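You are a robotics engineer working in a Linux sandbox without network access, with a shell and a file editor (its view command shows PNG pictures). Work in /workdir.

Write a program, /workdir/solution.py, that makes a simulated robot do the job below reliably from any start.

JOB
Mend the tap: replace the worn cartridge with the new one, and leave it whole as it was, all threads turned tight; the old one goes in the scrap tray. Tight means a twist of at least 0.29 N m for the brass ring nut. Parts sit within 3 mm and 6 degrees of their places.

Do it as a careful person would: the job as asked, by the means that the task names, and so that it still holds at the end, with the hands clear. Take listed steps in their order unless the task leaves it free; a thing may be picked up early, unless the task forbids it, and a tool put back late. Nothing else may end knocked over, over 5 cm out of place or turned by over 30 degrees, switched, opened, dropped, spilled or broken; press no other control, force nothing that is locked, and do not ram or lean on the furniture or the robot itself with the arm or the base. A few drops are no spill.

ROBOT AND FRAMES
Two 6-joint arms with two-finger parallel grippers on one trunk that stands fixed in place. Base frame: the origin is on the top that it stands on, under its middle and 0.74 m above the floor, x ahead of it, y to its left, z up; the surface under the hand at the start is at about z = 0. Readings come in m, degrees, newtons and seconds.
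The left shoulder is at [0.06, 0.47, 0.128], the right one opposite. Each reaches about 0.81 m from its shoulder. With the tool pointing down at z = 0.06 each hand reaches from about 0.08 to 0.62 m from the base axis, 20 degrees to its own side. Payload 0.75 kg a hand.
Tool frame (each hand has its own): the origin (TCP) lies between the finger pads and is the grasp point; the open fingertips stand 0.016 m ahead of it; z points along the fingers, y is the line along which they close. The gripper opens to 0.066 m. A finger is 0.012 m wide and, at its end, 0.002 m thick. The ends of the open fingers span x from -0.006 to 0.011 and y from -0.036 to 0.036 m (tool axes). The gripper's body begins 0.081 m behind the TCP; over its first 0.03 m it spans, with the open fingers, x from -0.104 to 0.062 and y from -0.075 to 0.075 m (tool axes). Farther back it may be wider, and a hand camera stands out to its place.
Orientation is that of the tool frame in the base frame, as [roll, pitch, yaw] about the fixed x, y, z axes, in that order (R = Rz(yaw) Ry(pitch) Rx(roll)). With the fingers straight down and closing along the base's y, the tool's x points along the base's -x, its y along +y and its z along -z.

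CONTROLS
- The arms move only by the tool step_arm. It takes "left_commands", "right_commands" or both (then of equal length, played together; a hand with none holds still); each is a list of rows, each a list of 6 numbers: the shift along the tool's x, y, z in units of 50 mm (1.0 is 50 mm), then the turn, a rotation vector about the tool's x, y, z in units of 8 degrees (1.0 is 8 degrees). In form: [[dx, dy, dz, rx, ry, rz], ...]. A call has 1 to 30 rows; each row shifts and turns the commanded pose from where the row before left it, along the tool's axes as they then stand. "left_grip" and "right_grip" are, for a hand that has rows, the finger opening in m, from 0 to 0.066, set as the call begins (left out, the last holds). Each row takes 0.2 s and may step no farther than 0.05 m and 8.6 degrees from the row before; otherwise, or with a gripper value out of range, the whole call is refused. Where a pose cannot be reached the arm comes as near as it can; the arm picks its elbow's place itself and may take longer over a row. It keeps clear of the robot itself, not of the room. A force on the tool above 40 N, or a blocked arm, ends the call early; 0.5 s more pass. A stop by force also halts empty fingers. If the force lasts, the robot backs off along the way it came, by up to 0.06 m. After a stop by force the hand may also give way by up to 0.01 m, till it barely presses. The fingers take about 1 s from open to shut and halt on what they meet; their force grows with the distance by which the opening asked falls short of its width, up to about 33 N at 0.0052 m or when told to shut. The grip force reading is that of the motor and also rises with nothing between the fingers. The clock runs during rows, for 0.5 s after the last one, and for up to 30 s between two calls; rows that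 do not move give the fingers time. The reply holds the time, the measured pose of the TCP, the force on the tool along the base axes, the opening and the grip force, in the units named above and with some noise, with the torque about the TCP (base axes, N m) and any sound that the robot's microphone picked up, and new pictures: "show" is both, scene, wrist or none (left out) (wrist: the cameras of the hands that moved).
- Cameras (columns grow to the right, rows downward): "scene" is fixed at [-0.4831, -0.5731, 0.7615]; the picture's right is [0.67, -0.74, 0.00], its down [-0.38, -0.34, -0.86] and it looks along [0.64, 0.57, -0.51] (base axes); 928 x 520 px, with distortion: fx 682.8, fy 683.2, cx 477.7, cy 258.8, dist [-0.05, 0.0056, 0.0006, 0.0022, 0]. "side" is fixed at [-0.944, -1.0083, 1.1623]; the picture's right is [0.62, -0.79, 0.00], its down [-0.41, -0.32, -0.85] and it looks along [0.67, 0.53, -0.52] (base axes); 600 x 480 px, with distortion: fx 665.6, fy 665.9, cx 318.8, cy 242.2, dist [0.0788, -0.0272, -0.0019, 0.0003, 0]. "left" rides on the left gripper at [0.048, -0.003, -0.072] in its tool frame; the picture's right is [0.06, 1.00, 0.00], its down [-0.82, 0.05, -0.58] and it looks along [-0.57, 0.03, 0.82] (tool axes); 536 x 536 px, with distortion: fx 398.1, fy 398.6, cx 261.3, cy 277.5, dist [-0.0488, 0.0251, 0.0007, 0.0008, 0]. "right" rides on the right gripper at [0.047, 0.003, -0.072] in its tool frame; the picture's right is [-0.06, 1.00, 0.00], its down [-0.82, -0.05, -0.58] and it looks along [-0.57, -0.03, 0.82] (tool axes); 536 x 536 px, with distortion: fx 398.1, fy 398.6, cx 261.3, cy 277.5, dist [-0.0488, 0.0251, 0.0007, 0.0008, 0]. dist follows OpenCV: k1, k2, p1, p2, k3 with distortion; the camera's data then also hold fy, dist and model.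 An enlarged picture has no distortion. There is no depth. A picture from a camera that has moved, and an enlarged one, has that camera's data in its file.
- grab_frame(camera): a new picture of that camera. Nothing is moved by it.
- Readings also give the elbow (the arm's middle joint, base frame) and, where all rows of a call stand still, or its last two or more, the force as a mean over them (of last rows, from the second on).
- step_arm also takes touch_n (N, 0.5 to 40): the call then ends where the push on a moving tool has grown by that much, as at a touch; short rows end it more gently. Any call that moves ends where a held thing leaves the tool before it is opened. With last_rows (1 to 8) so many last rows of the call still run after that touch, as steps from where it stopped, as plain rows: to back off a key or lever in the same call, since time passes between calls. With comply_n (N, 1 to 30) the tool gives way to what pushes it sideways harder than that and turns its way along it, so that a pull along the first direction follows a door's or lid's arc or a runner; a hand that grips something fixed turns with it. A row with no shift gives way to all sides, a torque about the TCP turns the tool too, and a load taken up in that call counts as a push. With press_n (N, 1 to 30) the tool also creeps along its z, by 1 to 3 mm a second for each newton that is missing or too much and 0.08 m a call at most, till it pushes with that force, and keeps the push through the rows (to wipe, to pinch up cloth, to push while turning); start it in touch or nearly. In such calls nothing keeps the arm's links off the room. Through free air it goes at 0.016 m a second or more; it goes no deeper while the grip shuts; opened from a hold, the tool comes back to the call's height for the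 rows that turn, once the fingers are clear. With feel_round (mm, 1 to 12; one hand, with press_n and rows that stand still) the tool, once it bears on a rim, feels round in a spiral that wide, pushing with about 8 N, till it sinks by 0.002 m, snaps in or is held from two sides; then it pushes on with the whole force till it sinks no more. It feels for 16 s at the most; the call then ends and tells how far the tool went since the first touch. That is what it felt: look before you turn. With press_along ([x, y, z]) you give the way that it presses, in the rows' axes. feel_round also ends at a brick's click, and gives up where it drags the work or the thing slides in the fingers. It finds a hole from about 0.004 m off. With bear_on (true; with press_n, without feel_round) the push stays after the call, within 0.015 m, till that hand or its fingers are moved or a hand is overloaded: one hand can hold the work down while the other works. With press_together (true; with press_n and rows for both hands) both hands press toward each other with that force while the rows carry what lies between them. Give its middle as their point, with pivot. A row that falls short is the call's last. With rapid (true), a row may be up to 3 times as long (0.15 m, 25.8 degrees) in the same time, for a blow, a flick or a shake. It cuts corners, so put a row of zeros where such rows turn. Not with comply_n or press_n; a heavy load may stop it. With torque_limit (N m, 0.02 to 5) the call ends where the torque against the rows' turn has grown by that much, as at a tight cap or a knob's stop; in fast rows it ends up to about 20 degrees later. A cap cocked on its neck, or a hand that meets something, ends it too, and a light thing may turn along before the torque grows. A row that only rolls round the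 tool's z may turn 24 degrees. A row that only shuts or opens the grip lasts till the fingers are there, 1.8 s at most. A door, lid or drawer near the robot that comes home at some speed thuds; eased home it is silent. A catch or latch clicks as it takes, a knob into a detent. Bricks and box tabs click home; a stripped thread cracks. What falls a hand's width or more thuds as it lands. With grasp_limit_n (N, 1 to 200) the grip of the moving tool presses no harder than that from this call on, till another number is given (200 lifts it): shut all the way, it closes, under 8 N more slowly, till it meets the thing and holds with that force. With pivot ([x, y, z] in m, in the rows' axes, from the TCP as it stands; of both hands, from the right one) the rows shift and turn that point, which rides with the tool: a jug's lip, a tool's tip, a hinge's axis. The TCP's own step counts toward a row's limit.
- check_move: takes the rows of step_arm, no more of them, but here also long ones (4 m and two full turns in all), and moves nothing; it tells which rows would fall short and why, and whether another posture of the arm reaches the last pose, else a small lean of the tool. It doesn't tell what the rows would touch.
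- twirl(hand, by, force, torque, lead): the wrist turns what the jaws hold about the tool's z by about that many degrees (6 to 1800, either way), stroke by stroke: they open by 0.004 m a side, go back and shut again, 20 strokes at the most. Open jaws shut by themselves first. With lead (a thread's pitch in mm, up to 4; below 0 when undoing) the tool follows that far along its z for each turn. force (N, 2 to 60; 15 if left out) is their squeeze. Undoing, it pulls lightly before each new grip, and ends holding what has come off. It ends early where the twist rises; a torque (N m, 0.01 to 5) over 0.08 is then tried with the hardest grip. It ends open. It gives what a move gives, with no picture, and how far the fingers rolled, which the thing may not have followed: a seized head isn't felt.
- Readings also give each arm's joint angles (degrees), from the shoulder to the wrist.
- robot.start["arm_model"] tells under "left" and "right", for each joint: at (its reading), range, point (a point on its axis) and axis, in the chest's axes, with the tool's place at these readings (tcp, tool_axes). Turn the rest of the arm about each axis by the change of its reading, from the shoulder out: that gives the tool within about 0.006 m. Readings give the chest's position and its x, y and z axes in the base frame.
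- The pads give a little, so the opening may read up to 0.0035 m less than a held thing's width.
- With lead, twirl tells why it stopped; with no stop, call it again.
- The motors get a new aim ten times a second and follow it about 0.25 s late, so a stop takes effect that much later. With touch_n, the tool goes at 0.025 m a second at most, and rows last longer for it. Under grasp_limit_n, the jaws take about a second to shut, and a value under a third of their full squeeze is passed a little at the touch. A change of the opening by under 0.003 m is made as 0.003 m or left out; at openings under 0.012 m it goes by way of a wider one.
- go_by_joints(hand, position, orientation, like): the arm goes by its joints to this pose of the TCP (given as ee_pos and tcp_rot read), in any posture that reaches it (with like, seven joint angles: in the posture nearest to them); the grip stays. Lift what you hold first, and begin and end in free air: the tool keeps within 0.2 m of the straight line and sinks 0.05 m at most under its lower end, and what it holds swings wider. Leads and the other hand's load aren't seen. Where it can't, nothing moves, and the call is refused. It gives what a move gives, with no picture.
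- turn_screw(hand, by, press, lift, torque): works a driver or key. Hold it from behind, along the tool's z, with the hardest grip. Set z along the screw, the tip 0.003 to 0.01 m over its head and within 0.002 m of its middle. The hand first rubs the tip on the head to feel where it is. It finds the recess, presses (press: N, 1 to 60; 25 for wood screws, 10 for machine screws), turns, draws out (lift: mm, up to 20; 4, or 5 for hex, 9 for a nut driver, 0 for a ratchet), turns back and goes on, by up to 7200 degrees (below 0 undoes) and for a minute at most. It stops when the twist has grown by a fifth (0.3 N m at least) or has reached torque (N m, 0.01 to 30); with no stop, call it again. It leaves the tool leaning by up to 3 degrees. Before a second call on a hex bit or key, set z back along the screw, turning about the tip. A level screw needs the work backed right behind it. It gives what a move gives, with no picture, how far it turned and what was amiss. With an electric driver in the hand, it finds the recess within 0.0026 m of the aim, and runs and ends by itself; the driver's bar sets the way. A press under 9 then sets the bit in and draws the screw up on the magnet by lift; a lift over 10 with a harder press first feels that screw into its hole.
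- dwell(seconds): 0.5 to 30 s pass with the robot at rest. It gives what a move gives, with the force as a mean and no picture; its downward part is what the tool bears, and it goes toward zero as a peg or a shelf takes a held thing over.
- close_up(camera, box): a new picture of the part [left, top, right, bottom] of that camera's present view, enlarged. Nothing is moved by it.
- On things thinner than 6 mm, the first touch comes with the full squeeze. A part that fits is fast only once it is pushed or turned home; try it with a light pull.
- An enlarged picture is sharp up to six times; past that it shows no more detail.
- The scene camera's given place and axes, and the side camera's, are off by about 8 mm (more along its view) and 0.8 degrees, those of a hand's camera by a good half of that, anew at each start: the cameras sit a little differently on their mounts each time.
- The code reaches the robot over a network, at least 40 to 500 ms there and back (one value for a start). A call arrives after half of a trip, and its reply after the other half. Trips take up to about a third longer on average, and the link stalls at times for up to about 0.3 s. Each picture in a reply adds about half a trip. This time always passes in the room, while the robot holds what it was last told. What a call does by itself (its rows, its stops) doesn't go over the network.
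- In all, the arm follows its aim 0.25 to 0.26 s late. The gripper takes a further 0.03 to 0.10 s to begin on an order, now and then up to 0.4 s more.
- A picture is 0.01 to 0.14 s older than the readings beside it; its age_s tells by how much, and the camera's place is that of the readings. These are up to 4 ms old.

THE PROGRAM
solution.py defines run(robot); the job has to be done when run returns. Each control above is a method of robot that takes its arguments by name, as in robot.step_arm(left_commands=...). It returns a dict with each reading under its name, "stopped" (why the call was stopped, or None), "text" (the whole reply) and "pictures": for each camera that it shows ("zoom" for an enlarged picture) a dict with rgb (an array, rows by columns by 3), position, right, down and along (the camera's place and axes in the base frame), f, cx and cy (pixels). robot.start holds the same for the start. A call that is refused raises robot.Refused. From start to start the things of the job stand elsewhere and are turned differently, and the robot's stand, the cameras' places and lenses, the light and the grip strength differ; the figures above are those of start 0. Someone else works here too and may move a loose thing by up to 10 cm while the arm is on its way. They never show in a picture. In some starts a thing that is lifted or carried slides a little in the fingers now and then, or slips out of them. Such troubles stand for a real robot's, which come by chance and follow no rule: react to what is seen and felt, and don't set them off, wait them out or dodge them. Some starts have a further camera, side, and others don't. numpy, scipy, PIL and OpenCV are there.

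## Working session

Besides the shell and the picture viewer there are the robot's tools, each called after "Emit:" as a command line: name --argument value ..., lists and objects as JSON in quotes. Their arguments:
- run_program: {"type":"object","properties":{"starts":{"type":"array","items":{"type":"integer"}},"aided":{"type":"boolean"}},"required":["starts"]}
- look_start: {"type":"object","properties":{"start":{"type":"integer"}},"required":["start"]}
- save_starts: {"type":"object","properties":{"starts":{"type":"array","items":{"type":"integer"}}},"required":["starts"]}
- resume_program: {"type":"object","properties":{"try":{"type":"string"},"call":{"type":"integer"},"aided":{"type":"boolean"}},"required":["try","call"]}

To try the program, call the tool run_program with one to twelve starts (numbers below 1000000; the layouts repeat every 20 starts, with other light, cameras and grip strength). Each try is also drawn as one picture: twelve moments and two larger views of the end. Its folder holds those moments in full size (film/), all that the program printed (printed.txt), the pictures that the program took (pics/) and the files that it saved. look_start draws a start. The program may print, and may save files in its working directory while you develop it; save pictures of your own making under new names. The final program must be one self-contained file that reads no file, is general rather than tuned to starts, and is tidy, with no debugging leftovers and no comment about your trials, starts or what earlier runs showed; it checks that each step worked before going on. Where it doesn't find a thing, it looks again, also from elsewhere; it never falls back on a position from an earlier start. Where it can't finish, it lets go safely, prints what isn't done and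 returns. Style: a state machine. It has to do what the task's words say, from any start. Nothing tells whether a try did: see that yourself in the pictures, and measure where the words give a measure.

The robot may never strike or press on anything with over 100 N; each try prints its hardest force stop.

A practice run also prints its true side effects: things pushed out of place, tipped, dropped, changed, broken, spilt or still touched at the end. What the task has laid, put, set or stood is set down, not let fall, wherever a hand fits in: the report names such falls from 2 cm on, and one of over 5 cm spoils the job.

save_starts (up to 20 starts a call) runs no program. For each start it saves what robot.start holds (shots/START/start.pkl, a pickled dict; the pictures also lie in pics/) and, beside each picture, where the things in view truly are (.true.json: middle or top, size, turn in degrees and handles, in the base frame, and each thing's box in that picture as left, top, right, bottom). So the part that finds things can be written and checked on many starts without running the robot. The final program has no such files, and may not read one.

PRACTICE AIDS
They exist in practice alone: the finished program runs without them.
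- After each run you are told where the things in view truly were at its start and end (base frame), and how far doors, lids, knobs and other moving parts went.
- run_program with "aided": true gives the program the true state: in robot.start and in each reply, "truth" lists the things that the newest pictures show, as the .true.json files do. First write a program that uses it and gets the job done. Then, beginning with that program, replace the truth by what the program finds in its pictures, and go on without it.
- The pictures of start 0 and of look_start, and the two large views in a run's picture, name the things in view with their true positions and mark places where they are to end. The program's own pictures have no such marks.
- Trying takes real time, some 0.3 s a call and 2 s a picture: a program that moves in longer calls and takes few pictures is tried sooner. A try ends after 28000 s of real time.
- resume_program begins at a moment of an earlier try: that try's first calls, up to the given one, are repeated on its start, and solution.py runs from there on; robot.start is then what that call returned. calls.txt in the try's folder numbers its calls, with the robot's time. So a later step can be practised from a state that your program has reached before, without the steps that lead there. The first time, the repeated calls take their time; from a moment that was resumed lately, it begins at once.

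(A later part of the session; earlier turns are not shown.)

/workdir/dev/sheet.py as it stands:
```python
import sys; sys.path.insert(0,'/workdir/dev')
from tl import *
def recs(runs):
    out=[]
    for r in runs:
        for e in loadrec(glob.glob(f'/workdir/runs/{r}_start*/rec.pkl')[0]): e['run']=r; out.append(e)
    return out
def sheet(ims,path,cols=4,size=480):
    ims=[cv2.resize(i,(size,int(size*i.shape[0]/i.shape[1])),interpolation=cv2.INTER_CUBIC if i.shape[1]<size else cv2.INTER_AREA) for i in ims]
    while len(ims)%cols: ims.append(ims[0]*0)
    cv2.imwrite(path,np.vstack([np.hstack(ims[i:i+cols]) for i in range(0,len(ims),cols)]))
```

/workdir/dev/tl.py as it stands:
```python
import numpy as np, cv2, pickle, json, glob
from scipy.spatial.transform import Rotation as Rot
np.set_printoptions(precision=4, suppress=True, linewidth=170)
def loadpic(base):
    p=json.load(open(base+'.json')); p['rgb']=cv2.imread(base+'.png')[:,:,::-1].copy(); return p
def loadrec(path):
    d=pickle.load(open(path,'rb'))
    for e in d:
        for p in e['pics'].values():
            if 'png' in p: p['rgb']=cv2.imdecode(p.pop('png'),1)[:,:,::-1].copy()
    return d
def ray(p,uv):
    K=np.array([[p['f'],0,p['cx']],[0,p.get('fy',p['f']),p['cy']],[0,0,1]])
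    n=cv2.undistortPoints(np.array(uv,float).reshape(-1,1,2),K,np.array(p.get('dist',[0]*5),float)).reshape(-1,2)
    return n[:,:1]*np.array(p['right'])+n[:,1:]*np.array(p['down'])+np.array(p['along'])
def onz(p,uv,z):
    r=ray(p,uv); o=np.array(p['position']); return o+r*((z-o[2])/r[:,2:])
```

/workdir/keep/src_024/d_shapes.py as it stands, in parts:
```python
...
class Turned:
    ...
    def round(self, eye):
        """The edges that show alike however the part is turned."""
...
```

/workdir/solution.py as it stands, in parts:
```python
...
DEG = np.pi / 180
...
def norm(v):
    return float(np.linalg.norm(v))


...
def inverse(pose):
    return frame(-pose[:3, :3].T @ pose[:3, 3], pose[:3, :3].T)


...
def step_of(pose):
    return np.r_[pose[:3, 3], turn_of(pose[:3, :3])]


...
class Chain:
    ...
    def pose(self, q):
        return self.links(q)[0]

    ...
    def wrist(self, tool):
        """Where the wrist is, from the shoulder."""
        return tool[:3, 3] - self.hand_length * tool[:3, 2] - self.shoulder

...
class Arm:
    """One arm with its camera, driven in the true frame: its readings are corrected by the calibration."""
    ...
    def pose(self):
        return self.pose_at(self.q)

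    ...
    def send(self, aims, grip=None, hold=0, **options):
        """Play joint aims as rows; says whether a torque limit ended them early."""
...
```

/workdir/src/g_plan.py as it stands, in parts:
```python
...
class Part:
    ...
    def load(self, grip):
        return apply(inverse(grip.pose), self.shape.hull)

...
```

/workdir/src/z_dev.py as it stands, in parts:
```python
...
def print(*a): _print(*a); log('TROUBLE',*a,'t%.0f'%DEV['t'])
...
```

View /workdir/runs/043_start316/film.png

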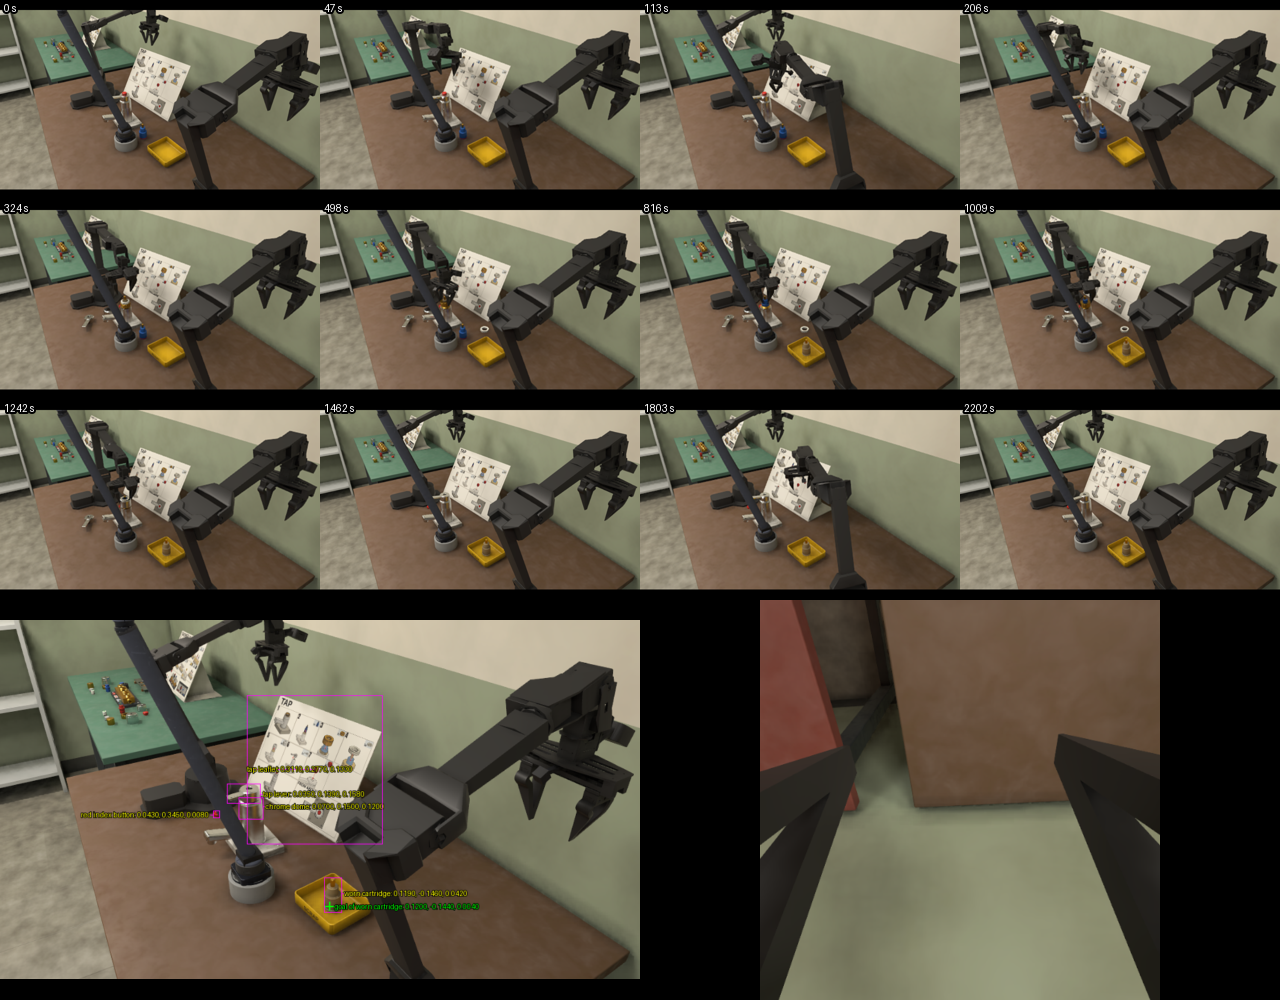

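```bash
cd /workdir; grep -v "^      step\|^    spin\|fit#\|    share" runs/043_start316/log.txt | sed -n '/== put_on lever/,$p' | cut -c1-190 | head -130
```

```text
== put_on lever t1283 cpu41
    travel left [  1.3   7.1 192.8] tilt[-0.1 -0.2] hd180 t1289
    held#81 0.82  d [ 0.3 -0.2  0.2] [0.1 0.3 0. ] tilt 0 [([0.035, 0.157, 0.188], 0.171, -90.0, 0)]
    settle [ -0.6   0.2 185.7] tilt[-0.2  0. ] hd-180 miss [-0.4  0.3 -0.8]
    push to 157.5 (7,) left 18.1 [ -0.3  -0.2 175.6] tilt[-0.4 -0.3] hd-180 F 14.8 held [ -0.2  -0.2 153.1] tilt[0.1 0.1] hd0
    held#82 0.82  d [ 0.4 -0.1  0.2] [0.1 0.4 0. ] tilt 0 [([0.034, 0.149, 0.188], 0.17, -90.0, 1)]
    settle [  1.1   0.  186.3] tilt[-0.4 -0.1] hd-180 miss [-0.1  0.1 -0.1]
    push to 157.4 (7,) left 5.1 [ -0.3   0.1 162.5] tilt[-0.6 -0.4] hd180 F 14.3 held [ -0.1   0.1 140.1] tilt[0.2 0.3] hd-0
    push to 157.4 (18, 'snap', 0.002) left 5.0 [ -0.2   0.2 162.4] tilt[-0.6 -0.5] hd180 F 19.7 held [  0.    0.2 140. ] tilt[0.2 0.4] hd-0
    grip 66 -> 66.0 0.1
== press_home lever t1342 cpu42
    travel left [ -0.9  -4.6 197.2] tilt[ 0.1 -0.1] hd-90 t1347
    settle [  0.2  -3.2 192.5] tilt[-0.1  0.1] hd-90 miss [ 0.2  0.2 -0.5]
    ! t1367 None ['heard: snap']
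    push to 178.0 (27, 'snap', 0.002) left 3.5 [ -0.2  -3.4 181.5] tilt[-0.  -0.1] hd-90 F 24.7 
== inspect lever t1372 cpu42
    part#83 0.85 d [ 0.1 -0.2 -0.5] [0.  0.  0.3] at [  0.1  -0.2 139.5] tilt[0. 0.] hd0 tilt 0 [([0.033, 0.15, 0.157], 0.14, -90.0, 0)]
== pick_up button t1372 cpu42
  WAY left grip 98 lean 36 (x+0.59 y+0.00) from tilt 180 cpu44
    travel left [ -8.8 150.8  55.2] tilt[29.6 16.3] hd-153 t1380
    part#84 0.87 d [-2.8  0.6  4.1] [ 0.   0.  -0.5] at [ 30.9 166.7  19.4] tilt[ 0. -0.] hd116 tilt 180 [([0.103, 0.316, 0.008], 0.0, -144.0, 180)]
    settle [  7.2 156.2  43. ] tilt[30.2 14.7] hd-154 miss [-0.8  0.4  0. ]
    part#85 0.86 d [-0.1  0.6 -0.6] [-0. -0.  0.] at [ 30.9 167.3  18.8] tilt[-0. -0.] hd116 tilt 180 [([0.103, 0.316, 0.008], 0.0, -144.0, 180)]
    settle [  7.2 156.2  43. ] tilt[30.2 14.7] hd-154 miss [-0.8 -0.2  0.6]
    settle [ 12.2 158.6  35. ] tilt[30.3 14.8] hd-154 miss [-0.   0.2 -0.9]
    settle [ 20.7 163.4  22.9] tilt[30.5 14.7] hd-155 miss [-2.2 -0.1  3.1]
    grip 0 -> 12.4 33.3
TROUBLE pick_up: the fingers do not have the button t1403
== recover button t1403 cpu44
    grip 34 -> 34.4 0.0
    FORGET [ 1.6 -4.3  1.6  4.   1.7 -2.5] [115.   -3.3 134.8 -27.7  79.3 -27.9]
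== find button t1408 cpu44
    travel left [-20.7 160.8 166.7] tilt[-0.2 -1. ] hd5 t1416
    travel left [ 76.5 187.3 163.6] tilt[-0.6  0.3] hd-155 t1423
  MADE OUT [86, 87] 84 0.70 [103.3 312.6   7.3] tilt 180 cpu 2 [([0.103, 0.315, 0.008], 180)]
== pick_up button t1423 cpu46
  WAY left grip 98 lean 36 (x+0.59 y+0.00) from tilt 180 cpu49
    travel left [  1.5 147.2  58.8] tilt[29.3 16.7] hd-150 t1431
    part#88 0.86 d [-2.2  0.3  5.1] [ 0.   0.  -0.5] at [ 31.2 166.2  20.4] tilt[ 0. -0.] hd120 tilt 180 [([0.103, 0.315, 0.008], 0.0, -144.0, 180)]
    settle [  9.3 152.7  45. ] tilt[29.5 16.4] hd-151 miss [ 0.1 -1.   1. ]
    part#89 0.88 d [ 0.4  0.4 -1. ] [-0.  -0.   0.1] at [ 31.6 166.6  19.3] tilt[-0. -0.] hd120 tilt 180 [([0.103, 0.315, 0.008], 0.0, -144.0, 180)]
    settle [  9.8 154.   42.6] tilt[29.1 16.9] hd-150 miss [ 0.1  0.  -0.4]
    settle [ 14.  155.7  35.6] tilt[29.4 16.5] hd-150 miss [ 0.2 -0.6 -0.9]
    settle [ 23.5 162.5  20. ] tilt[29.6 16.5] hd-151 miss [-0.4  0.3 -0.3]
    grip 0 -> 20.4 33.3
    held#90 0.71  d [ 0.7 -0.3  1.7] [0.  0.9 0.7] tilt 179 [([0.103, 0.315, 0.039], 0.031, -139.0, 180)]
== lay_down button t1443 cpu49
  PLACE left [221.5 632.6  22. ] lean 49 (x-0.75 y-0.01) tilt 96 cpu51
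    ! t1451 stopped in row 21 (left hand): the held thing left the tool; the commanded pose is now the measured one ['heard: thud', 'stopped in row 21 (left hand): the held thing left the to
    FORGET [ 38.5  21.7  40.   -8.  -40.1  28.5] [ 68.9 -29.5 104.  -18.8 112.4 -58.8]
TROUBLE lay_down: the left arm was stopped: stopped in row 21 (left hand): the held thing left the tool; the commanded pose is now the measured one t1451
== recover button t1451 cpu51
    grip 0 -> 0.0 17.6
== find button t1453 cpu51
    travel left [135.7 218.4 240.2] tilt[ 0.2 -0.2] hd-139 t1456
    strays#91 [array([-317.1,   85.5])]
    travel left [232.1 321.8 328.8] tilt[-0.2  0.2] hd-0 t1462
    travel left [228.7 323.3 330.6] tilt[0.1 0.2] hd0 t1465
    travel left [200.  200.3 328.9] tilt[-0.5 -0.2] hd-30 t1468
    travel left [111.5 117.5 328. ] tilt[-0.1  0.2] hd-60 t1471
    travel left [ -9.7  81.1 329.4] tilt[-0.1  0.3] hd-90 t1474
    travel left [228.9 322.6 331.5] tilt[0.3 0.1] hd-0 t1479
    travel right [ 232.5 -616.1  329.9] tilt[-0.   0.2] hd0 t1480
    travel right [ 196.5 -498.   328.7] tilt[ 0.1 -0.1] hd30 t1484
    travel right [ 112.3 -405.4  328. ] tilt[-0.2 -0.7] hd60 t1486
    travel right [  -9.8 -375.7  329.3] tilt[ 0.3 -0.1] hd90 t1490
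    travel right [ 230.6 -615.3  333.1] tilt[0.5 0.4] hd0 t1494
    strays#99 [array([-119.3,  229.2]), array([-111.,  304.]), array([-203.5,  484.1]), array([-276.6,  626.1])]
    strays#98 []
    strays#97 [array([ 351.2, -558.5]), array([ 442.6, -551.3])]
    strays#96 [array([ 376.5, -621.5]), array([ 514.6, -645.5])]
    strays#95 [array([ -82.7, -259.1]), array([-201.8, -502. ]), array([-306.2, -719.2])]
    strays#94 []
    strays#93 [array([513.8, 535.8])]
    strays#92 []
    travel left [-164.3  114.6  238.1] tilt[-0.1  0.4] hd-126 t1500
    strays#100 []
    travel left [-243.7  364.6  242.6] tilt[-0.2 -0. ] hd-137 t1514
    strays#101 []
    travel left [-310.1  462.3  239.2] tilt[ 0.2 -0. ] hd155 t1518
    strays#102 [array([-251.5,  856.9]), array([-569.2,  547.2]), array([-530.6,  717.5]), array([-569.4,  759.6]), array([-577.9,  743.5]), array([-973.9,  630.1])]
    travel left [229.9 324.4 331.5] tilt[-0.1  0.3] hd-0 t1528
    travel right [ 243.9 -693.6  241. ] tilt[0.1 0.1] hd-17 t1531
    strays#103 [array([ 367.9, -630. ])]
    travel right [ 253.8 -800.3  164.7] tilt[-0.   0.4] hd28 t1534
    travel right [ 255.2 -753.1  165.4] tilt[ 0.2 -0.2] hd-28 t1538
    travel right [ 292.5 -726.   164.5] tilt[-0.4  0.3] hd-82 t1542
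  MADE OUT [104, 105, 106] 84 0.19 [ 362.4 -645.2    8.2] tilt 90 cpu 3 [([0.043, 0.345, 0.008], 180)]
    travel right [ 351.4 -663.4  239.2] tilt[-0.1 -0.3] hd-57 t1548
    strays#107 [array([ 438.5, -603.3])]
    travel right [ 329.5 -780.4  165.2] tilt[0.4 0.3] hd35 t1556
    travel right [ 322.2 -733.4  165.7] tilt[ 0.2 -0.1] hd-19 t1559
    travel right [ 355.5 -700.9  164.7] tilt[-0.3  0.2] hd-74 t1563
  MADE OUT [108, 109, 110] 84 0.02 [ 421.5 -617.4   -2.4] tilt 0 cpu 3 [([0.043, 0.345, 0.008], 180)]
    travel right [  39.3 -102.9  295.2] tilt[ 1.  28.2] hd140 t1580
    travel right [ -2.6 -98.3 302.3] tilt[ 0.5 19.4] hd89 t1584
    travel right [-49.6 -63.8 316. ] tilt[ 0.5 28.7] hd-18 t1589
  MADE OUT [111, 112, 113] 118 0.20 [ 85.2 162.2 170.8] tilt 43 cpu 5 [([0.043, 0.345, 0.008], 180)]
    travel right [  86.1 -323.9  163.5] tilt[-0.2  0.2] hd134 t1604
    travel right [  41.1 -343.2  165.6] tilt[ 0.2 -0.2] hd80 t1607
    travel right [   2.3 -311.6  161.1] tilt[-0.2 -0.1] hd25 t1611
  MADE OUT [114, 115, 116] 84 0.34 [ 169.9 -193.8   20.3] tilt 0 cpu 8 [([0.043, 0.345, 0.008], 180)]
    travel right [  39.2 -101.9  295.5] tilt[ 0.5 28.7] hd140 t1626
    travel right [ -1.3 -99.  301.3] tilt[ 0.2 19.9] hd89 t1630
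    travel right [-48.5 -64.3 313.7] tilt[ 0.5 28.4] hd-18 t1636
  MADE OUT [117, 118, 119] 84 0.20 [ 80.7 180.2 154.3] tilt 53 cpu 5 [([0.043, 0.345, 0.008], 180)]
    travel right [ 232.6 -614.8  333.1] tilt[0.7 0.6] hd0 t1649
    travel left [-71.2  62.1 140.4] tilt[ -2.  -28.2] hd-43 t1656
    travel left [-53.6  55.9 152.3] tilt[ -1.5 -19.2] hd-71 t1659
    travel left [ -6.7 -78.9 182.3] tilt[-0.1 -0.4] hd130 t1666
  MADE OUT [120, 121, 122] 84 0.17 [57.1 77.3 12.3] tilt 53 cpu 6 [([0.043, 0.345, 0.008], 180)]
    travel left [-75.3  98.8 170.1] tilt[-1.  -9.8] hd-42 t1681
    travel left [-34.5  89.5 176.1] tilt[-0.1  0.2] hd-96 t1685
    travel left [  6.   90.1 171.5] tilt[ -0.9 -10.2] hd-150 t1689
  MADE OUT [123, 124, 125] 84 0.21 [ 24.2 201.9  13.9] tilt 90 cpu 6 [([0.043, 0.345, 0.008], 180)]
    travel left [ 10.5 -80.3 179.7] tilt[ 0.2 -0.5] hd53 t1704
    travel left [ 50.2  55.8 153.5] tilt[  2.6 -18.9] hd-106 t1712
    travel left [ 86.7 -24.4 178.3] tilt[ 0.1 -0.1] hd-162 t1716
  MADE OUT [126, 127, 128] 84 0.25 [121.4 112.   12.9] tilt 90 cpu 6 [([0.043, 0.345, 0.008], 180)]
    travel left [ -9.3  86.6 168.9] tilt[ 1.5 -9.9] hd-25 t1729
    travel left [ 30.2  89.3 176.5] tilt[-0.2  0.3] hd-80 t1732
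    travel left [ 76.3  74.  178.8] tilt[ 0.5 -0.3] hd-135 t1736
  MADE OUT [129, 130, 131] 84 0.20 [117.1 200.4   9.7] tilt 53 cpu 6 [([0.043, 0.345, 0.008], 180)]
    travel left [228.2 321.7 331.8] tilt[ 0.3 -0.3] hd-0 t1749
    travel right [ 255.2 -802.3  168.4] tilt[-0.   0.6] hd28 t1754
    travel right [ 255.9 -752.5  170.9] tilt[ 0.4 -0.2] hd-27 t1757
    travel right [ 291.7 -725.8  169.3] tilt[-0.4  0.2] hd-82 t1761
  MADE OUT [132, 133, 134] 84 0.26 [ 393.3 -655.3   -4.7] tilt 71 cpu 8 [([0.043, 0.345, 0.008], 180)]
    travel right [ 329.2 -778.7  171. ] tilt[-0.   0.1] hd35 t1774
    travel right [ 324.  -732.7  170.2] tilt[-0.1 -0.1] hd-19 t1778
```

```bash
cd /workdir; grep -v "^      step\|^    spin\|fit#\|    share" runs/043_start316/log.txt | sed -n '/== put_on lever/,$p' | cut -c1-200 | tail -n +131 | awk '/== pick_up/{p=1} p||/MADE|strays/' | head -75; python3 - <<'E'
import pickle
R=pickle.load(open('/workdir/runs/043_start316/rec.pkl','rb')); last=None
for r in R[80:]:
    for t in r['truth'] or []:
        if t['name']=='tap lever' and 'centre' in t and t['yaw']!=last: print(r['n'],round(r['t']),r['state'],t['centre'],t['yaw']); last=t['yaw']
E
```

```text
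  MADE OUT [135, 136, 137] 84 0.04 [ 464.8 -579.3   -2.5] tilt 17 cpu 8 [([0.043, 0.345, 0.008], 180)]
    strays#138 []
    strays#139 [array([235.3, 136.3])]
  MADE OUT [140, 141, 142] 84 0.32 [241.2 157.4   0.5] tilt 90 cpu 3 [([0.043, 0.345, 0.008], 180)]
    strays#143 []
    strays#144 []
    strays#145 []
    strays#146 []
    strays#147 [array([ 319.9, -625.1])]
  MADE OUT [148, 149, 150] 84 0.18 [ 324.1 -644.5    9.2] tilt 90 cpu 3 [([0.043, 0.345, 0.008], 180)]
    strays#151 [array([-114.3,   53.5])]
    strays#152 []
    strays#153 []
    strays#154 [array([ -751.8, -3010.5])]
    strays#155 [array([250.7,  66.6])]
    strays#156 []
    strays#157 []
    strays#158 []
    strays#159 [array([ 491.6, -552.8])]
    strays#160 []
    strays#161 [array([ 408.1, -630.3])]
  MADE OUT [162, 163, 164] 84 0.19 [ 393.5 -645.4    8.2] tilt 90 cpu 4 [([0.043, 0.345, 0.008], 180)]
    strays#165 [array([-311.3,  204. ])]
    strays#166 []
    strays#167 [array([ 37.1, 344.1]), array([-352.9,  408.9]), array([-362.5,  451.2]), array([-393.3,  430.6]), array([-495. ,  524.7]), array([-407.6,  936.4]), array([-813. ,  599.9])]
  MADE OUT [168, 169] 84 0.77 [ 43.1 342.4   8.6] tilt 180 cpu 2 [([0.043, 0.345, 0.008], 180)]
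== pick_up button t2033 cpu140
  WAY left grip 113 lean 12 (x+0.21 y+0.00) from tilt 180 cpu141
    travel left [-29.7 181.7  64.8] tilt[ 3.4 12.2] hd-105 t2042
    part#170 0.87 d [0.  0.9 3.5] [-0.   0.   0.2] at [-26.8 196.6  20.1] tilt[-0. -0.] hd-15 tilt 180 [([0.043, 0.345, 0.008], 0.0, -49.0, 180)]
    settle [-29.3 185.7  50. ] tilt[ 3.2 11.6] hd-105 miss [ 0.2 -0.3  0.1]
    part#171 0.82 d [-0.3  0.4 -0.3] [ 0.  -0.  -0.3] at [-27.1 197.   19.8] tilt[-0. -0.] hd-15 tilt 180 [([0.043, 0.345, 0.008], 0.0, -49.0, 180)]
    settle [-29.3 185.7  50. ] tilt[ 3.2 11.6] hd-105 miss [ 0.6 -0.7  0.4]
    settle [-29.5 188.2  42.1] tilt[ 2.7 11.5] hd-105 miss [0.  0.2 0.3]
    FORGET [ 0.4  3.3  2.6 -0.5 -5.2  0.6] [ 99.7 -21.5 151.9  -2.9  61.2  -6.2]
    FORGET [ 0.4  3.4  2.6 -0.5 -5.2  0.6] [ 99.7 -21.5 151.9  -2.9  61.2  -6.2]
    FORGET [ 0.4  3.4  2.6 -0.5 -5.2  0.6] [ 99.7 -21.5 152.   -2.9  61.2  -6.2]
    FORGET [ 0.4  3.4  2.5 -0.5 -5.1  0.5] [ 99.7 -21.5 152.   -2.9  61.2  -6.2]
    FORGET [ 0.3  3.2  2.6 -0.5 -5.1  0.5] [ 99.8 -21.3 151.9  -2.9  61.1  -6.1]
    FORGET [ 0.3  3.2  2.6 -0.5 -5.1  0.5] [ 99.8 -21.3 152.   -2.9  61.1  -6.1]
    FORGET [ 0.3  3.2  2.5 -0.5 -5.1  0.5] [ 99.8 -21.3 152.   -2.9  61.1  -6.1]
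    FORGET [ 0.3  3.2  2.5 -0.5 -5.1  0.5] [ 99.8 -21.4 152.   -2.9  61.1  -6.1]
    FORGET [ 0.4  3.2  2.5 -0.6 -5.   0.6] [ 99.7 -21.3 152.   -2.8  61.1  -6.2]
    FORGET [ 0.4  3.2  2.5 -0.6 -5.   0.6] [ 99.7 -21.4 152.1  -2.8  61.   -6.3]
    FORGET [ 0.4  3.2  2.5 -0.6 -5.   0.6] [ 99.7 -21.4 152.1  -2.8  61.   -6.3]
    FORGET [ 0.4  3.2  2.5 -0.6 -5.1  0.7] [ 99.6 -21.3 152.1  -2.9  61.1  -6.3]
    FORGET [ 0.5  3.2  2.4 -0.6 -5.1  0.6] [ 99.6 -21.4 152.1  -2.8  61.1  -6.2]
    FORGET [ 0.5  3.2  2.4 -0.6 -5.1  0.6] [ 99.6 -21.3 152.1  -2.8  61.1  -6.2]
TROUBLE pick_up: the left hand does not get to its place t2062
== recover button t2062 cpu141
    grip 64 -> 64.0 0.1
== find button t2067 cpu141
    travel left [-67.3 167.6 164.7] tilt[-0.2 -0.1] hd37 t2073
    travel left [  4.1 155.7 164.6] tilt[0.2 0.6] hd128 t2083
  MADE OUT [172, 173] 84 0.72 [ 43.2 342.6   7.5] tilt 180 cpu 2 [([0.043, 0.345, 0.008], 180)]
== pick_up button t2083 cpu143
  WAY left grip 113 lean 12 (x+0.21 y+0.00) from tilt 180 cpu144
    travel left [-29.8 183.   65.8] tilt[ 3.3 11.7] hd-105 t2092
    part#174 0.89 d [-0.1  1.5  4.8] [-0.  -0.   0.5] at [-26.8 197.4  20.3] tilt[-0. -0.] hd-14 tilt 180 [([0.043, 0.345, 0.008], 0.0, -49.0, 180)]
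    settle [-29.4 185.9  49.6] tilt[ 2.9 11.6] hd-105 miss [ 0.1 -0.8 -0.5]
    part#175 0.81 d [-0.1 -0.2 -1. ] [ 0.   0.  -0.2] at [-26.8 197.2  19.3] tilt[ 0. -0.] hd-15 tilt 180 [([0.043, 0.345, 0.008], 0.0, -49.0, 180)]
    settle [-29.4 185.9  49.6] tilt[ 2.9 11.6] hd-105 miss [ 0.2 -0.6  0.5]
    settle [-29.  188.5  40.7] tilt[ 2.8 11.7] hd-105 miss [ 0.2  0.4 -0.7]
    FORGET [ 0.3  3.   2.6 -0.4 -5.1  0.4] [ 99.7 -21.1 151.9  -3.   61.   -5.9]
    FORGET [ 0.2  3.   2.6 -0.4 -5.1  0.4] [ 99.7 -21.1 152.   -3.   60.9  -5.9]
    FORGET [ 0.3  3.1  2.6 -0.4 -5.   0.4] [ 99.6 -21.1 152.   -3.   60.9  -5.9]
    FORGET [ 0.3  3.1  2.5 -0.4 -5.   0.4] [ 99.6 -21.1 152.1  -3.   60.9  -5.9]
    FORGET [ 0.3  3.   2.5 -0.4 -5.   0.4] [ 99.6 -21.  152.1  -3.   60.9  -5.9]
    FORGET [ 0.3  3.   2.5 -0.4 -5.   0.4] [ 99.6 -21.  152.1  -3.   60.9  -5.9]
    FORGET [ 0.3  3.   2.4 -0.4 -4.9  0.4] [ 99.6 -21.  152.1  -3.   60.8  -5.9]
    FORGET [ 0.3  3.   2.4 -0.4 -5.   0.4] [ 99.6 -21.1 152.2  -3.   60.8  -5.9]
    FORGET [ 0.3  3.   2.4 -0.4 -4.9  0.4] [ 99.6 -21.1 152.2  -3.   60.8  -5.9]
    FORGET [ 0.3  3.   2.4 -0.4 -4.9  0.4] [ 99.6 -21.  152.2  -3.   60.8  -5.9]
    FORGET [ 0.3  3.   2.4 -0.3 -4.9  0.5] [ 99.6 -21.  152.2  -3.1  60.8  -6. ]
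    FORGET [ 0.3  2.9  2.4 -0.3 -4.9  0.5] [ 99.6 -20.9 152.2  -3.1  60.8  -6. ]
81 1289 put_on [0.035, 0.157, 0.188] -90.0
180 2175 find [0.035, 0.139, 0.158] -72.0
```

```bash
cd /workdir; grep -v "^      step\|^    spin\|fit#\|    share" runs/043_start316/log.txt | cut -c1-200 | sed -n '/t2083 cpu/,$p' | uniq -w 12 | tail -42; python3 - <<'E'
import pickle
R=pickle.load(open('/workdir/runs/043_start316/rec.pkl','rb'))
print([(r['n'],round(r['t']),t['yaw']) for r in R[160:] for t in r['truth'] or [] if t['name']=='tap lever' and 'centre' in t])
E
python3 dev/show.py 043_start316 167 168 169 170 171 176 177 178 179 180 181 182
```

```text
== pick_up button t2083 cpu143
  WAY left grip 113 lean 12 (x+0.21 y+0.00) from tilt 180 cpu144
    travel left [-29.8 183.   65.8] tilt[ 3.3 11.7] hd-105 t2092
    part#174 0.89 d [-0.1  1.5  4.8] [-0.  -0.   0.5] at [-26.8 197.4  20.3] tilt[-0. -0.] hd-14 tilt 180 [([0.043, 0.345, 0.008], 0.0, -49.0, 180)]
    settle [-29.4 185.9  49.6] tilt[ 2.9 11.6] hd-105 miss [ 0.1 -0.8 -0.5]
    part#175 0.81 d [-0.1 -0.2 -1. ] [ 0.   0.  -0.2] at [-26.8 197.2  19.3] tilt[ 0. -0.] hd-15 tilt 180 [([0.043, 0.345, 0.008], 0.0, -49.0, 180)]
    settle [-29.4 185.9  49.6] tilt[ 2.9 11.6] hd-105 miss [ 0.2 -0.6  0.5]
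    FORGET [ 0.3  3.   2.6 -0.4 -5.1  0.4] [ 99.7 -21.1 151.9  -3.   61.   -5.9]
TROUBLE pick_up: the left hand does not get to its place t2112
== recover button t2112 cpu144
    grip 64 -> 64.0 0.1
== find button t2117 cpu144
    travel left [-67.6 167.5 165.7] tilt[-0.1 -0.1] hd37 t2123
  MADE OUT [176, 177] 84 0.77 [ 43.1 342.3   8.8] tilt 180 cpu 2 [([0.043, 0.345, 0.008], 180)]
== pick_up button t2134 cpu147
  WAY left grip 113 lean 12 (x+0.21 y+0.00) from tilt 180 cpu147
    travel left [-29.5 181.   66.5] tilt[ 2.5 11.8] hd-101 t2143
    part#178 0.89 d [0.  1.  3.7] [ 0.   0.  -0.2] at [-26.8 196.6  20.5] tilt[ 0. -0.] hd-11 tilt 180 [([0.043, 0.345, 0.008], 0.0, -49.0, 180)]
    settle [-29.3 185.   49.5] tilt[ 2.1 11.7] hd-101 miss [-0.3 -0.9 -0.7]
    part#179 0.85 d [ 0.1  0.4 -0.8] [ 0.   0.  -0.5] at [-26.7 197.   19.7] tilt[ 0. -0.] hd-12 tilt 180 [([0.043, 0.345, 0.008], 0.0, -49.0, 180)]
    settle [-29.3 185.   49.5] tilt[ 2.1 11.7] hd-101 miss [-0.3 -1.3  0.1]
TROUBLE pick_up: the left hand does not get to its place t2163
== recover button t2163 cpu148
    grip 64 -> 64.0 0.1
    FORGET [  1.  -12.4   1.3   0.7  10.    1.4] [ 98.6 -15.2 140.9  -3.2  67.   -4.6]
== find button t2168 cpu148
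    ! t2175 None ['heard: pop']
    travel left [-66.4 159.8 169.5] tilt[ 0.  -1.8] hd38 t2175
  MADE OUT [180, 181] 84 0.75 [ 43.2 342.4   8.8] tilt 180 cpu 2 [([0.043, 0.345, 0.008], 180)]
== give_up button t2185 cpu150
== recover button t2185 cpu150
    grip 66 -> 64.0 0.0
    travel left [227.4 324.8 325.9] tilt[-1.4 -1.3] hd-0 t2202
TROUBLE Not done: the button is not on the tap. t2202
[(161, 1957, -90.0), (162, 1960, -90.0), (163, 1964, -90.0), (164, 1968, -90.0), (165, 1983, -90.0), (166, 1996, -90.0), (167, 2012, -90.0), (168, 2023, -90.0), (169, 2033, -90.0), (170, 2042, -90.0), (171, 2044, -90.0), (172, 2073, -90.0), (173, 2083, -90.0), (174, 2092, -90.0), (175, 2094, -90.0), (176, 2123, -90.0), (177, 2134, -90.0), (178, 2143, -90.0), (179, 2145, -90.0), (180, 2175, -72.0), (181, 2185, -72.0)]Traceback (most recent call last):
  File "/workdir/dev/show.py", line 23, in <module>
    else: ims.append(draw(R[int(x)-1]))
                          ~^^^^^^^^^^
IndexError: list index out of range
```

View /tmp/a.png

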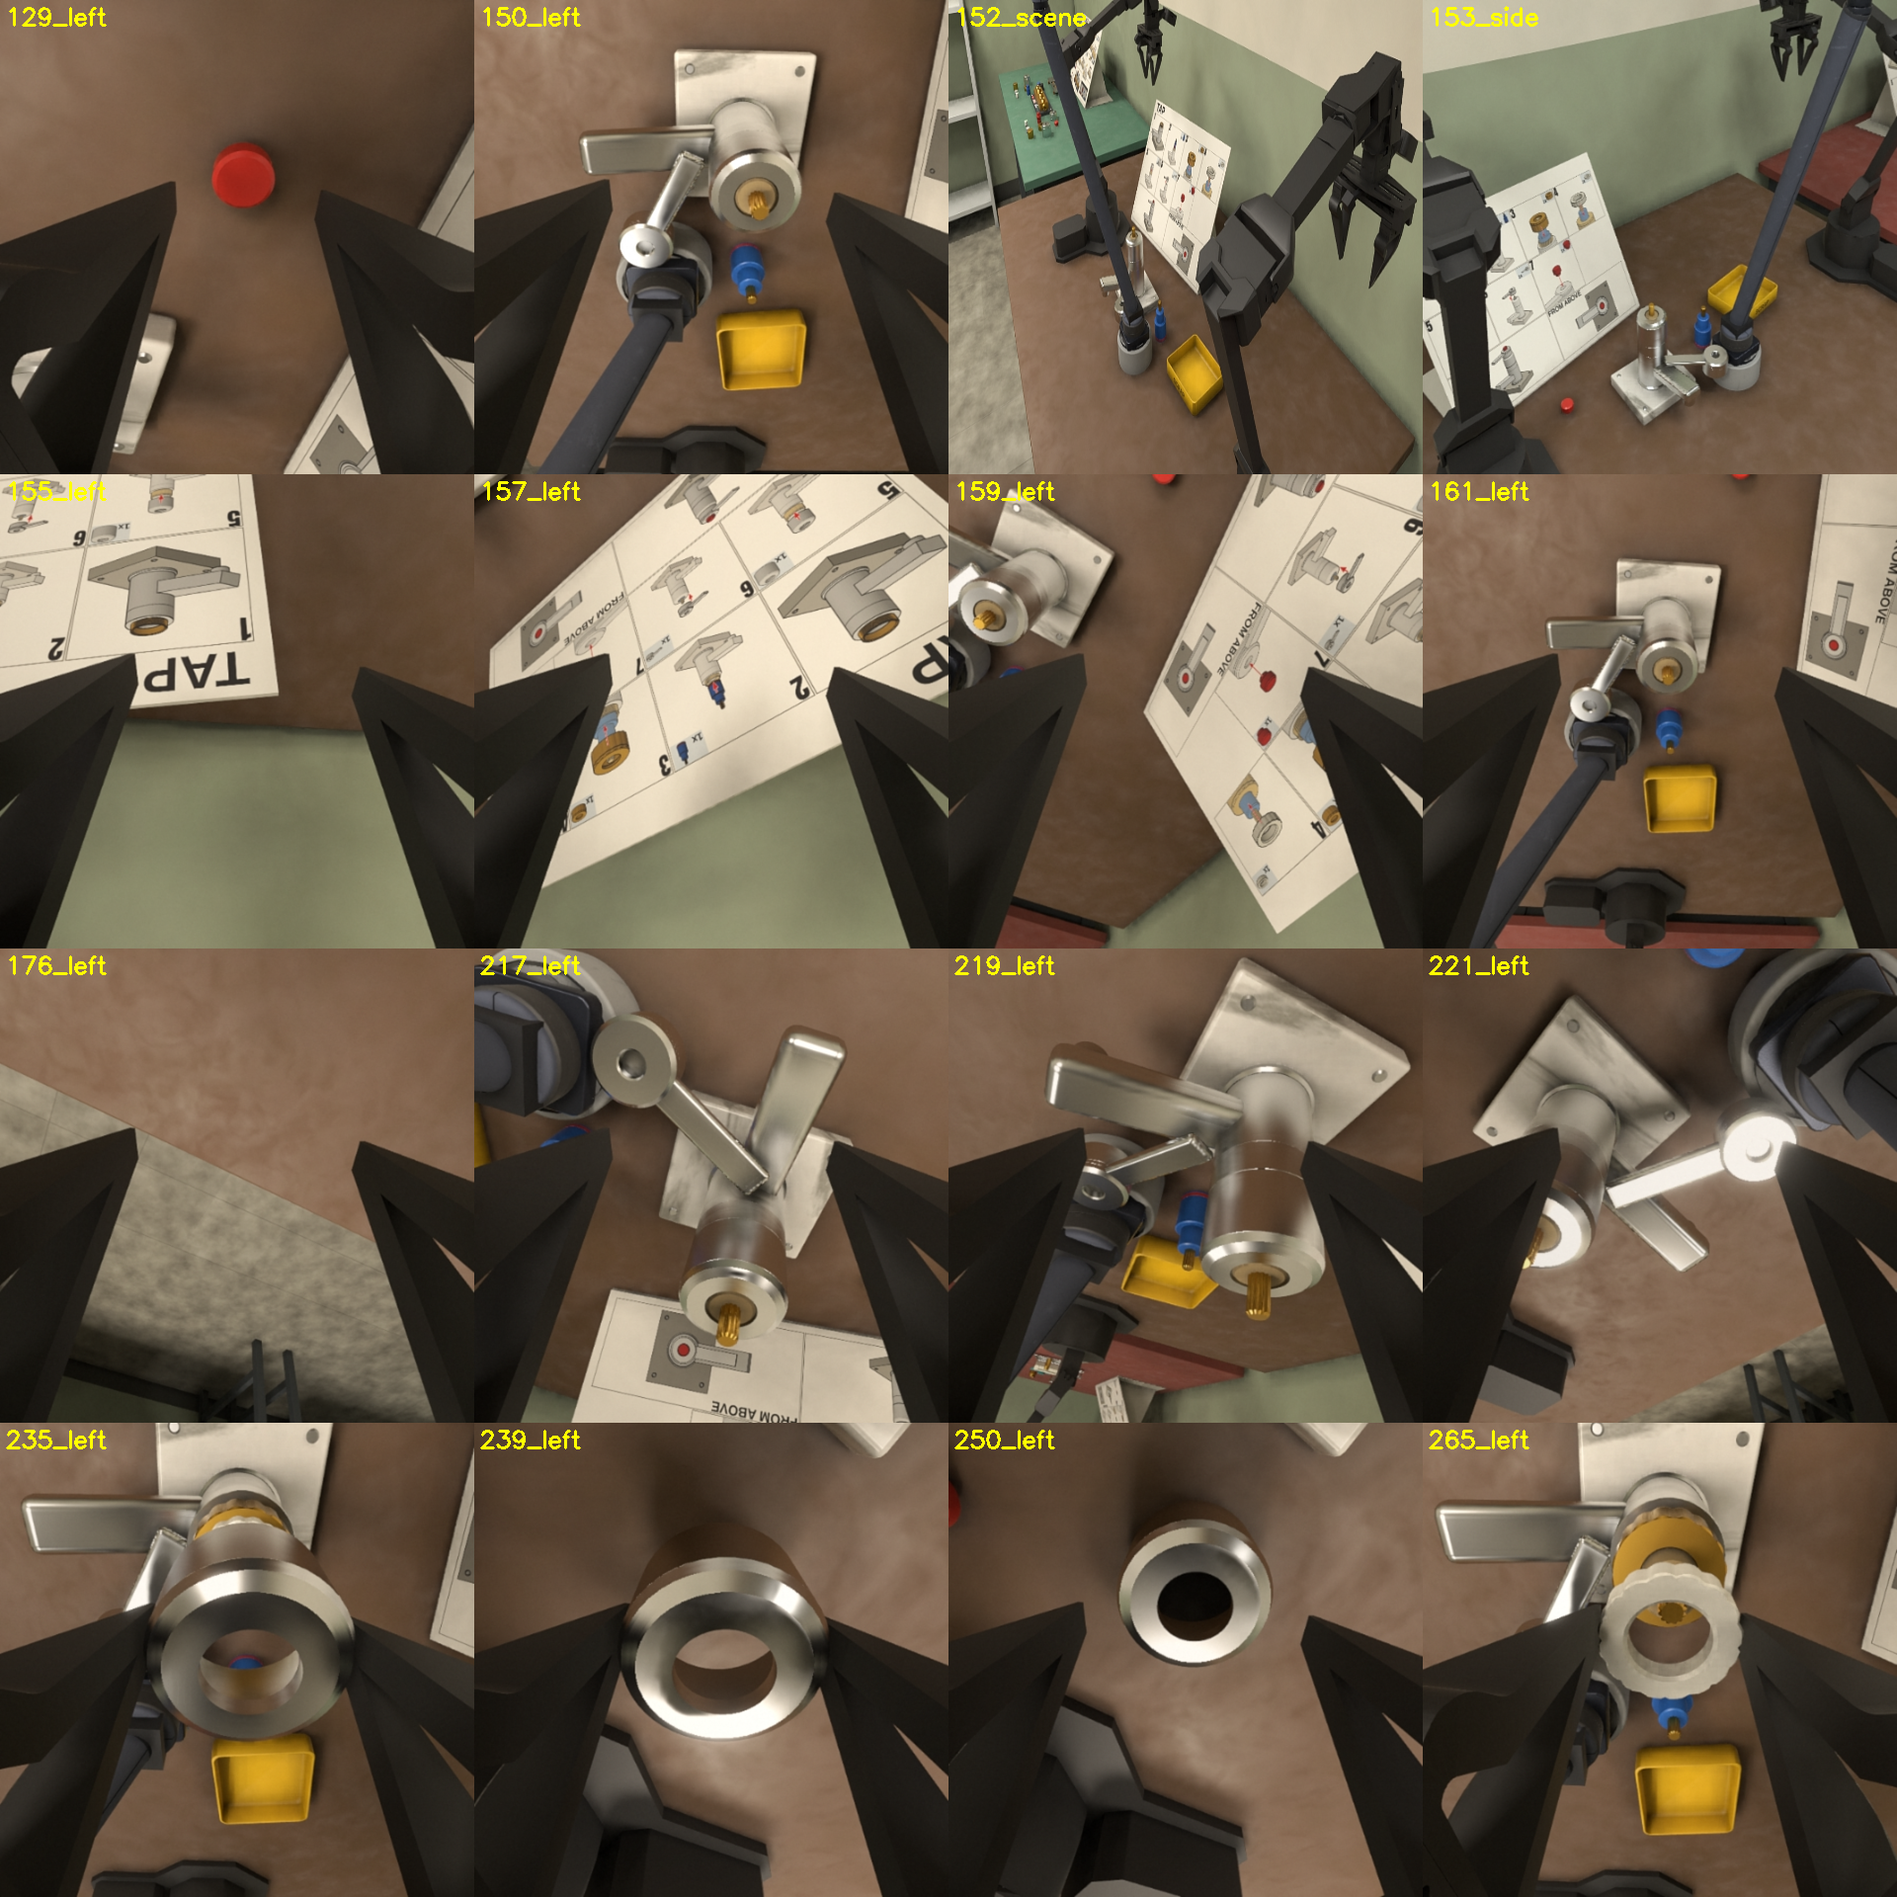

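```bash
cd /workdir; for f in runs/03[3-9]_*/log.txt runs/04*/log.txt; do grep -B3 "^TROUBLE.*does not get to its place" $f | grep -v "^--" | tail -n 4 | cut -c1-150 | sed "s#^#${f:5:12} #"; done 2>/dev/null | head -50; python3 - <<'E'
import pickle,numpy as np
st=pickle.load(open('/workdir/shots/0/start.pkl','rb')); print(st['arm_model']['left']['range'])
E
grep -h FORGET runs/03[3-9]_*/log.txt runs/04*/log.txt | wc -l; grep -n "check_move" -r dev/*.py keep/*.py | head -3
```

```text
034_start64/     part#61 0.82 d [-0.1  0.4 -0.4] [ 0.  -0.  -0.9] at [ 105.2 -102.7   -1.4] tilt[0. 0.] hd-16 tilt 0 [([0.425, -0.004, 0.038], 0.0, 91.0, 0)]
034_start64/     settle [110.4 -83.6 101.8] tilt[ -3.3 -11.3] hd74 miss [-0.2 -0.4  0.7]
034_start64/     settle [108.  -93.5  51.3] tilt[ -3.4 -11.4] hd74 miss [0.3 0.1 1. ]
034_start64/ TROUBLE pick_up: the left hand does not get to its place t719
041_start227     FORGET [ 3.1  4.9  0.8  7.  -4.5 -5.9] [ 47.2 -13.5 152.5  56.6  39.8 114.9]
041_start227     FORGET [ 3.2  4.9  0.8  7.  -4.5 -5.9] [ 47.1 -13.6 152.5  56.6  39.8 114.9]
041_start227     FORGET [ 3.2  4.9  0.8  6.9 -4.5 -5.9] [ 47.1 -13.5 152.5  56.6  39.8 114.9]
041_start227 TROUBLE pick_up: the right hand does not get to its place t1808
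043_start316     part#179 0.85 d [ 0.1  0.4 -0.8] [ 0.   0.  -0.5] at [-26.7 197.   19.7] tilt[ 0. -0.] hd-12 tilt 180 [([0.043, 0.345, 0.008], 0.0, -49.0, 180)]
043_start316     settle [-29.3 185.   49.5] tilt[ 2.1 11.7] hd-101 miss [-0.3 -1.3  0.1]
043_start316     settle [-28.7 187.8  41.7] tilt[ 2.5 11.6] hd-102 miss [-0. -0.  0.]
043_start316 TROUBLE pick_up: the left hand does not get to its place t2163
043_start336     FORGET [-3.1  3.6  2.1 -3.5 -5.   1.5] [113.  -11.1 151.6 -39.1  61.8 -41.1]
043_start336     FORGET [-3.1  3.6  2.  -3.5 -5.   1.5] [113.1 -11.1 151.6 -39.1  61.8 -41. ]
043_start336     FORGET [-3.1  3.6  2.  -3.4 -5.   1.5] [113.  -11.1 151.6 -39.1  61.8 -41.1]
043_start336 TROUBLE pick_up: the left hand does not get to its place t1613
[[-175.0, 175.0], [-104.0, 70.0], [0.0, 0.0], [2.0, 178.0], [-175.0, 175.0], [-105.0, 126.0], [-175.0, 175.0]]
143
```

```bash
cd /workdir; cat src/[a-y]_*.py > solution.py; cat >> solution.py <<'E'

def run(robot):
    import re
    for hand in ("left","right"):
        arm=Arm(robot,hand); c=arm.chain
        for base in (0,60,100):
          for sh,q4,q5,q6 in ((-20,0,61,0),(-10,0,60,0),(-25,0,90,0),(-12,-39,62,-41),(-13,56,40,115),(-15,0,45,90),(-15,0,45,160),(-5,0,30,0)):
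            out=[]
            for el in (140,144,147,150,152,154,157):
                q=np.array([base,sh,el,q4,q5,q6])*DEG
                if c.pose(q)[2,3]<0.018: out.append('_'); continue
                rows=[]; last=arm.reading
                for s in np.linspace(0,1,7)[1:]:
                    g=c.pose(arm.q+s*(q-arm.q)); rows.append((step_of(inverse(last)@g)/np.repeat([0.05,8*DEG],3)).tolist()); last=g
                r=robot.check_move(**{hand+'_commands':rows})
                if base==100 and sh==-20 and el in(140,157) and hand=='left': print(list(r),r['text'][:700])
                out.append('X' if 'row 6' in r['text'] or 'short' in r['text'] else '.')
            print(hand,base,(sh,q4,q5,q6),''.join(out),'%.3f'%norm(c.wrist(c.pose(np.array([base,sh,149,q4,q5,q6])*DEG))))
E
```

```text
(no output)
```

Emit:
run_program --starts '[316]' --aided true

```text
start 316: the program ran to its end; ended at 92 s after 240 calls; force stops 0; side effects: none; picture: runs/044_start316/film.png
truly, at the start (base frame, m): new cartridge middle [0.088, 0.007, 0.038], turned 142.0 degrees; chrome dome middle [0.07, 0.15, 0.12], turned -90.0 degrees; tap lever middle [0.033, 0.15, 0.157], turned -90.0 degrees; red index button middle [0.07, 0.15, 0.168], turned -90.0 degrees; scrap tray top [0.12, -0.144, 0.004], turned -83.0 degrees; tap leaflet middle [0.311, 0.277, 0.133], turned -80.0 degrees
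truly, at the end (base frame, m): new cartridge middle [0.088, 0.007, 0.038], turned 142.0 degrees; chrome dome middle [0.07, 0.15, 0.12], turned -90.0 degrees; tap lever middle [0.033, 0.15, 0.157], turned -90.0 degrees; red index button middle [0.07, 0.15, 0.168], turned -90.0 degrees; scrap tray top [0.12, -0.144, 0.004], turned -83.0 degrees; tap leaflet middle [0.311, 0.277, 0.133], turned -80.0 degrees
left 0 (-20, 0, 61, 0) .....XX 0.218
left 0 (-10, 0, 60, 0) ...____ 0.218
left 0 (-25, 0, 90, 0) ..XXXXX 0.218
left 0 (-12, -39, 62, -41) .....XX 0.218
left 0 (-13, 56, 40, 115) .....XX 0.218
left 0 (-15, 0, 45, 90) ....___ 0.218
left 0 (-15, 0, 45, 160) ....___ 0.218
left 0 (-5, 0, 30, 0) .______ 0.218
left 60 (-20, 0, 61, 0) .....XX 0.218
left 60 (-10, 0, 60, 0) ...____ 0.218
left 60 (-25, 0, 90, 0) ..XXXXX 0.218
left 60 (-12, -39, 62, -41) .....XX 0.218
left 60 (-13, 56, 40, 115) ......X 0.218
left 60 (-15, 0, 45, 90) ....___ 0.218
left 60 (-15, 0, 45, 160) ....___ 0.218
left 60 (-5, 0, 30, 0) .______ 0.218
['stopped', 'text', 'every row is in reach', 'truth', 'pictures'] every row is in reach
['stopped', 'text', 'left hand would fall short', 'truth', 'pictures'] left hand would fall short: row 6 (row 6: the arm would meet the robot's body; short by 0.036 m and 8.0 degrees; no clear posture reaches the last pose from here)
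left 100 (-20, 0, 61, 0) .....XX 0.218
left 100 (-10, 0, 60, 0) ...____ 0.218
left 100 (-25, 0, 90, 0) ..XXXXX 0.218
left 100 (-12, -39, 62, -41) ......X 0.218
left 100 (-13, 56, 40, 115) .....XX 0.218
left 100 (-15, 0, 45, 90) ....___ 0.218
left 100 (-15, 0, 45, 160) ....___ 0.218
left 100 (-5, 0, 30, 0) .______ 0.218
right 0 (-20, 0, 61, 0) .....XX 0.218
right 0 (-10, 0, 60, 0) ...____ 0.218
right 0 (-25, 0, 90, 0) ..XXXXX 0.218
right 0 (-12, -39, 62, -41) .....XX 0.218
right 0 (-13, 56, 40, 115) .....XX 0.218
right 0 (-15, 0, 45, 90) ....___ 0.218
right 0 (-15, 0, 45, 160) ....___ 0.218
right 0 (-5, 0, 30, 0) .______ 0.218
right 60 (-20, 0, 61, 0) .....XX 0.218
right 60 (-10, 0, 60, 0) ...____ 0.218
right 60 (-25, 0, 90, 0) ..XXXXX 0.218
right 60 (-12, -39, 62, -41) .....XX 0.218
right 60 (-13, 56, 40, 115) .....XX 0.218
right 60 (-15, 0, 45, 90) ....___ 0.218
right 60 (-15, 0, 45, 160) ....___ 0.218
right 60 (-5, 0, 30, 0) .______ 0.218
right 100 (-20, 0, 61, 0) .....XX 0.218
right 100 (-10, 0, 60, 0) ...____ 0.218
right 100 (-25, 0, 90, 0) ..XXXXX 0.218
right 100 (-12, -39, 62, -41) .....XX 0.218
right 100 (-13, 56, 40, 115) .....XX 0.218
right 100 (-15, 0, 45, 90) ....___ 0.218
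right 100 (-15, 0, 45, 160) ....___ 0.218
right 100 (-5, 0, 30, 0) .______ 0.218
```

```bash
cd /workdir; cat src/[a-y]_*.py > solution.py; cat >> solution.py <<'E'

def run(robot):
    arm=Arm(robot,"right"); c=arm.chain
    old=robot.step_arm
    class R:
        Refused=robot.Refused
        def step_arm(s,**k):
            r=old(**k); print('  ',r['stopped'],[l for l in r['text'].splitlines() if not l.startswith(('left_','right_','time','chest','stops so'))]); return r
    arm.robot=R()
    home=arm.q.copy()
    def go(q,n=12):
        a=arm.aim.copy(); arm.send([a+(q-a)*i/n for i in range(1,n+1)],hold=2); print(np.round(arm.q/DEG,1),'aim',np.round(arm.aim/DEG,1))
    q=np.array([0,-35,148,0,55,0])*DEG; go(q,20)
    go(q+np.array([0,0,7,0,0,0])*DEG,4)
    go(q,4)
    go(home,20)
E
```

```text
(no output)
```

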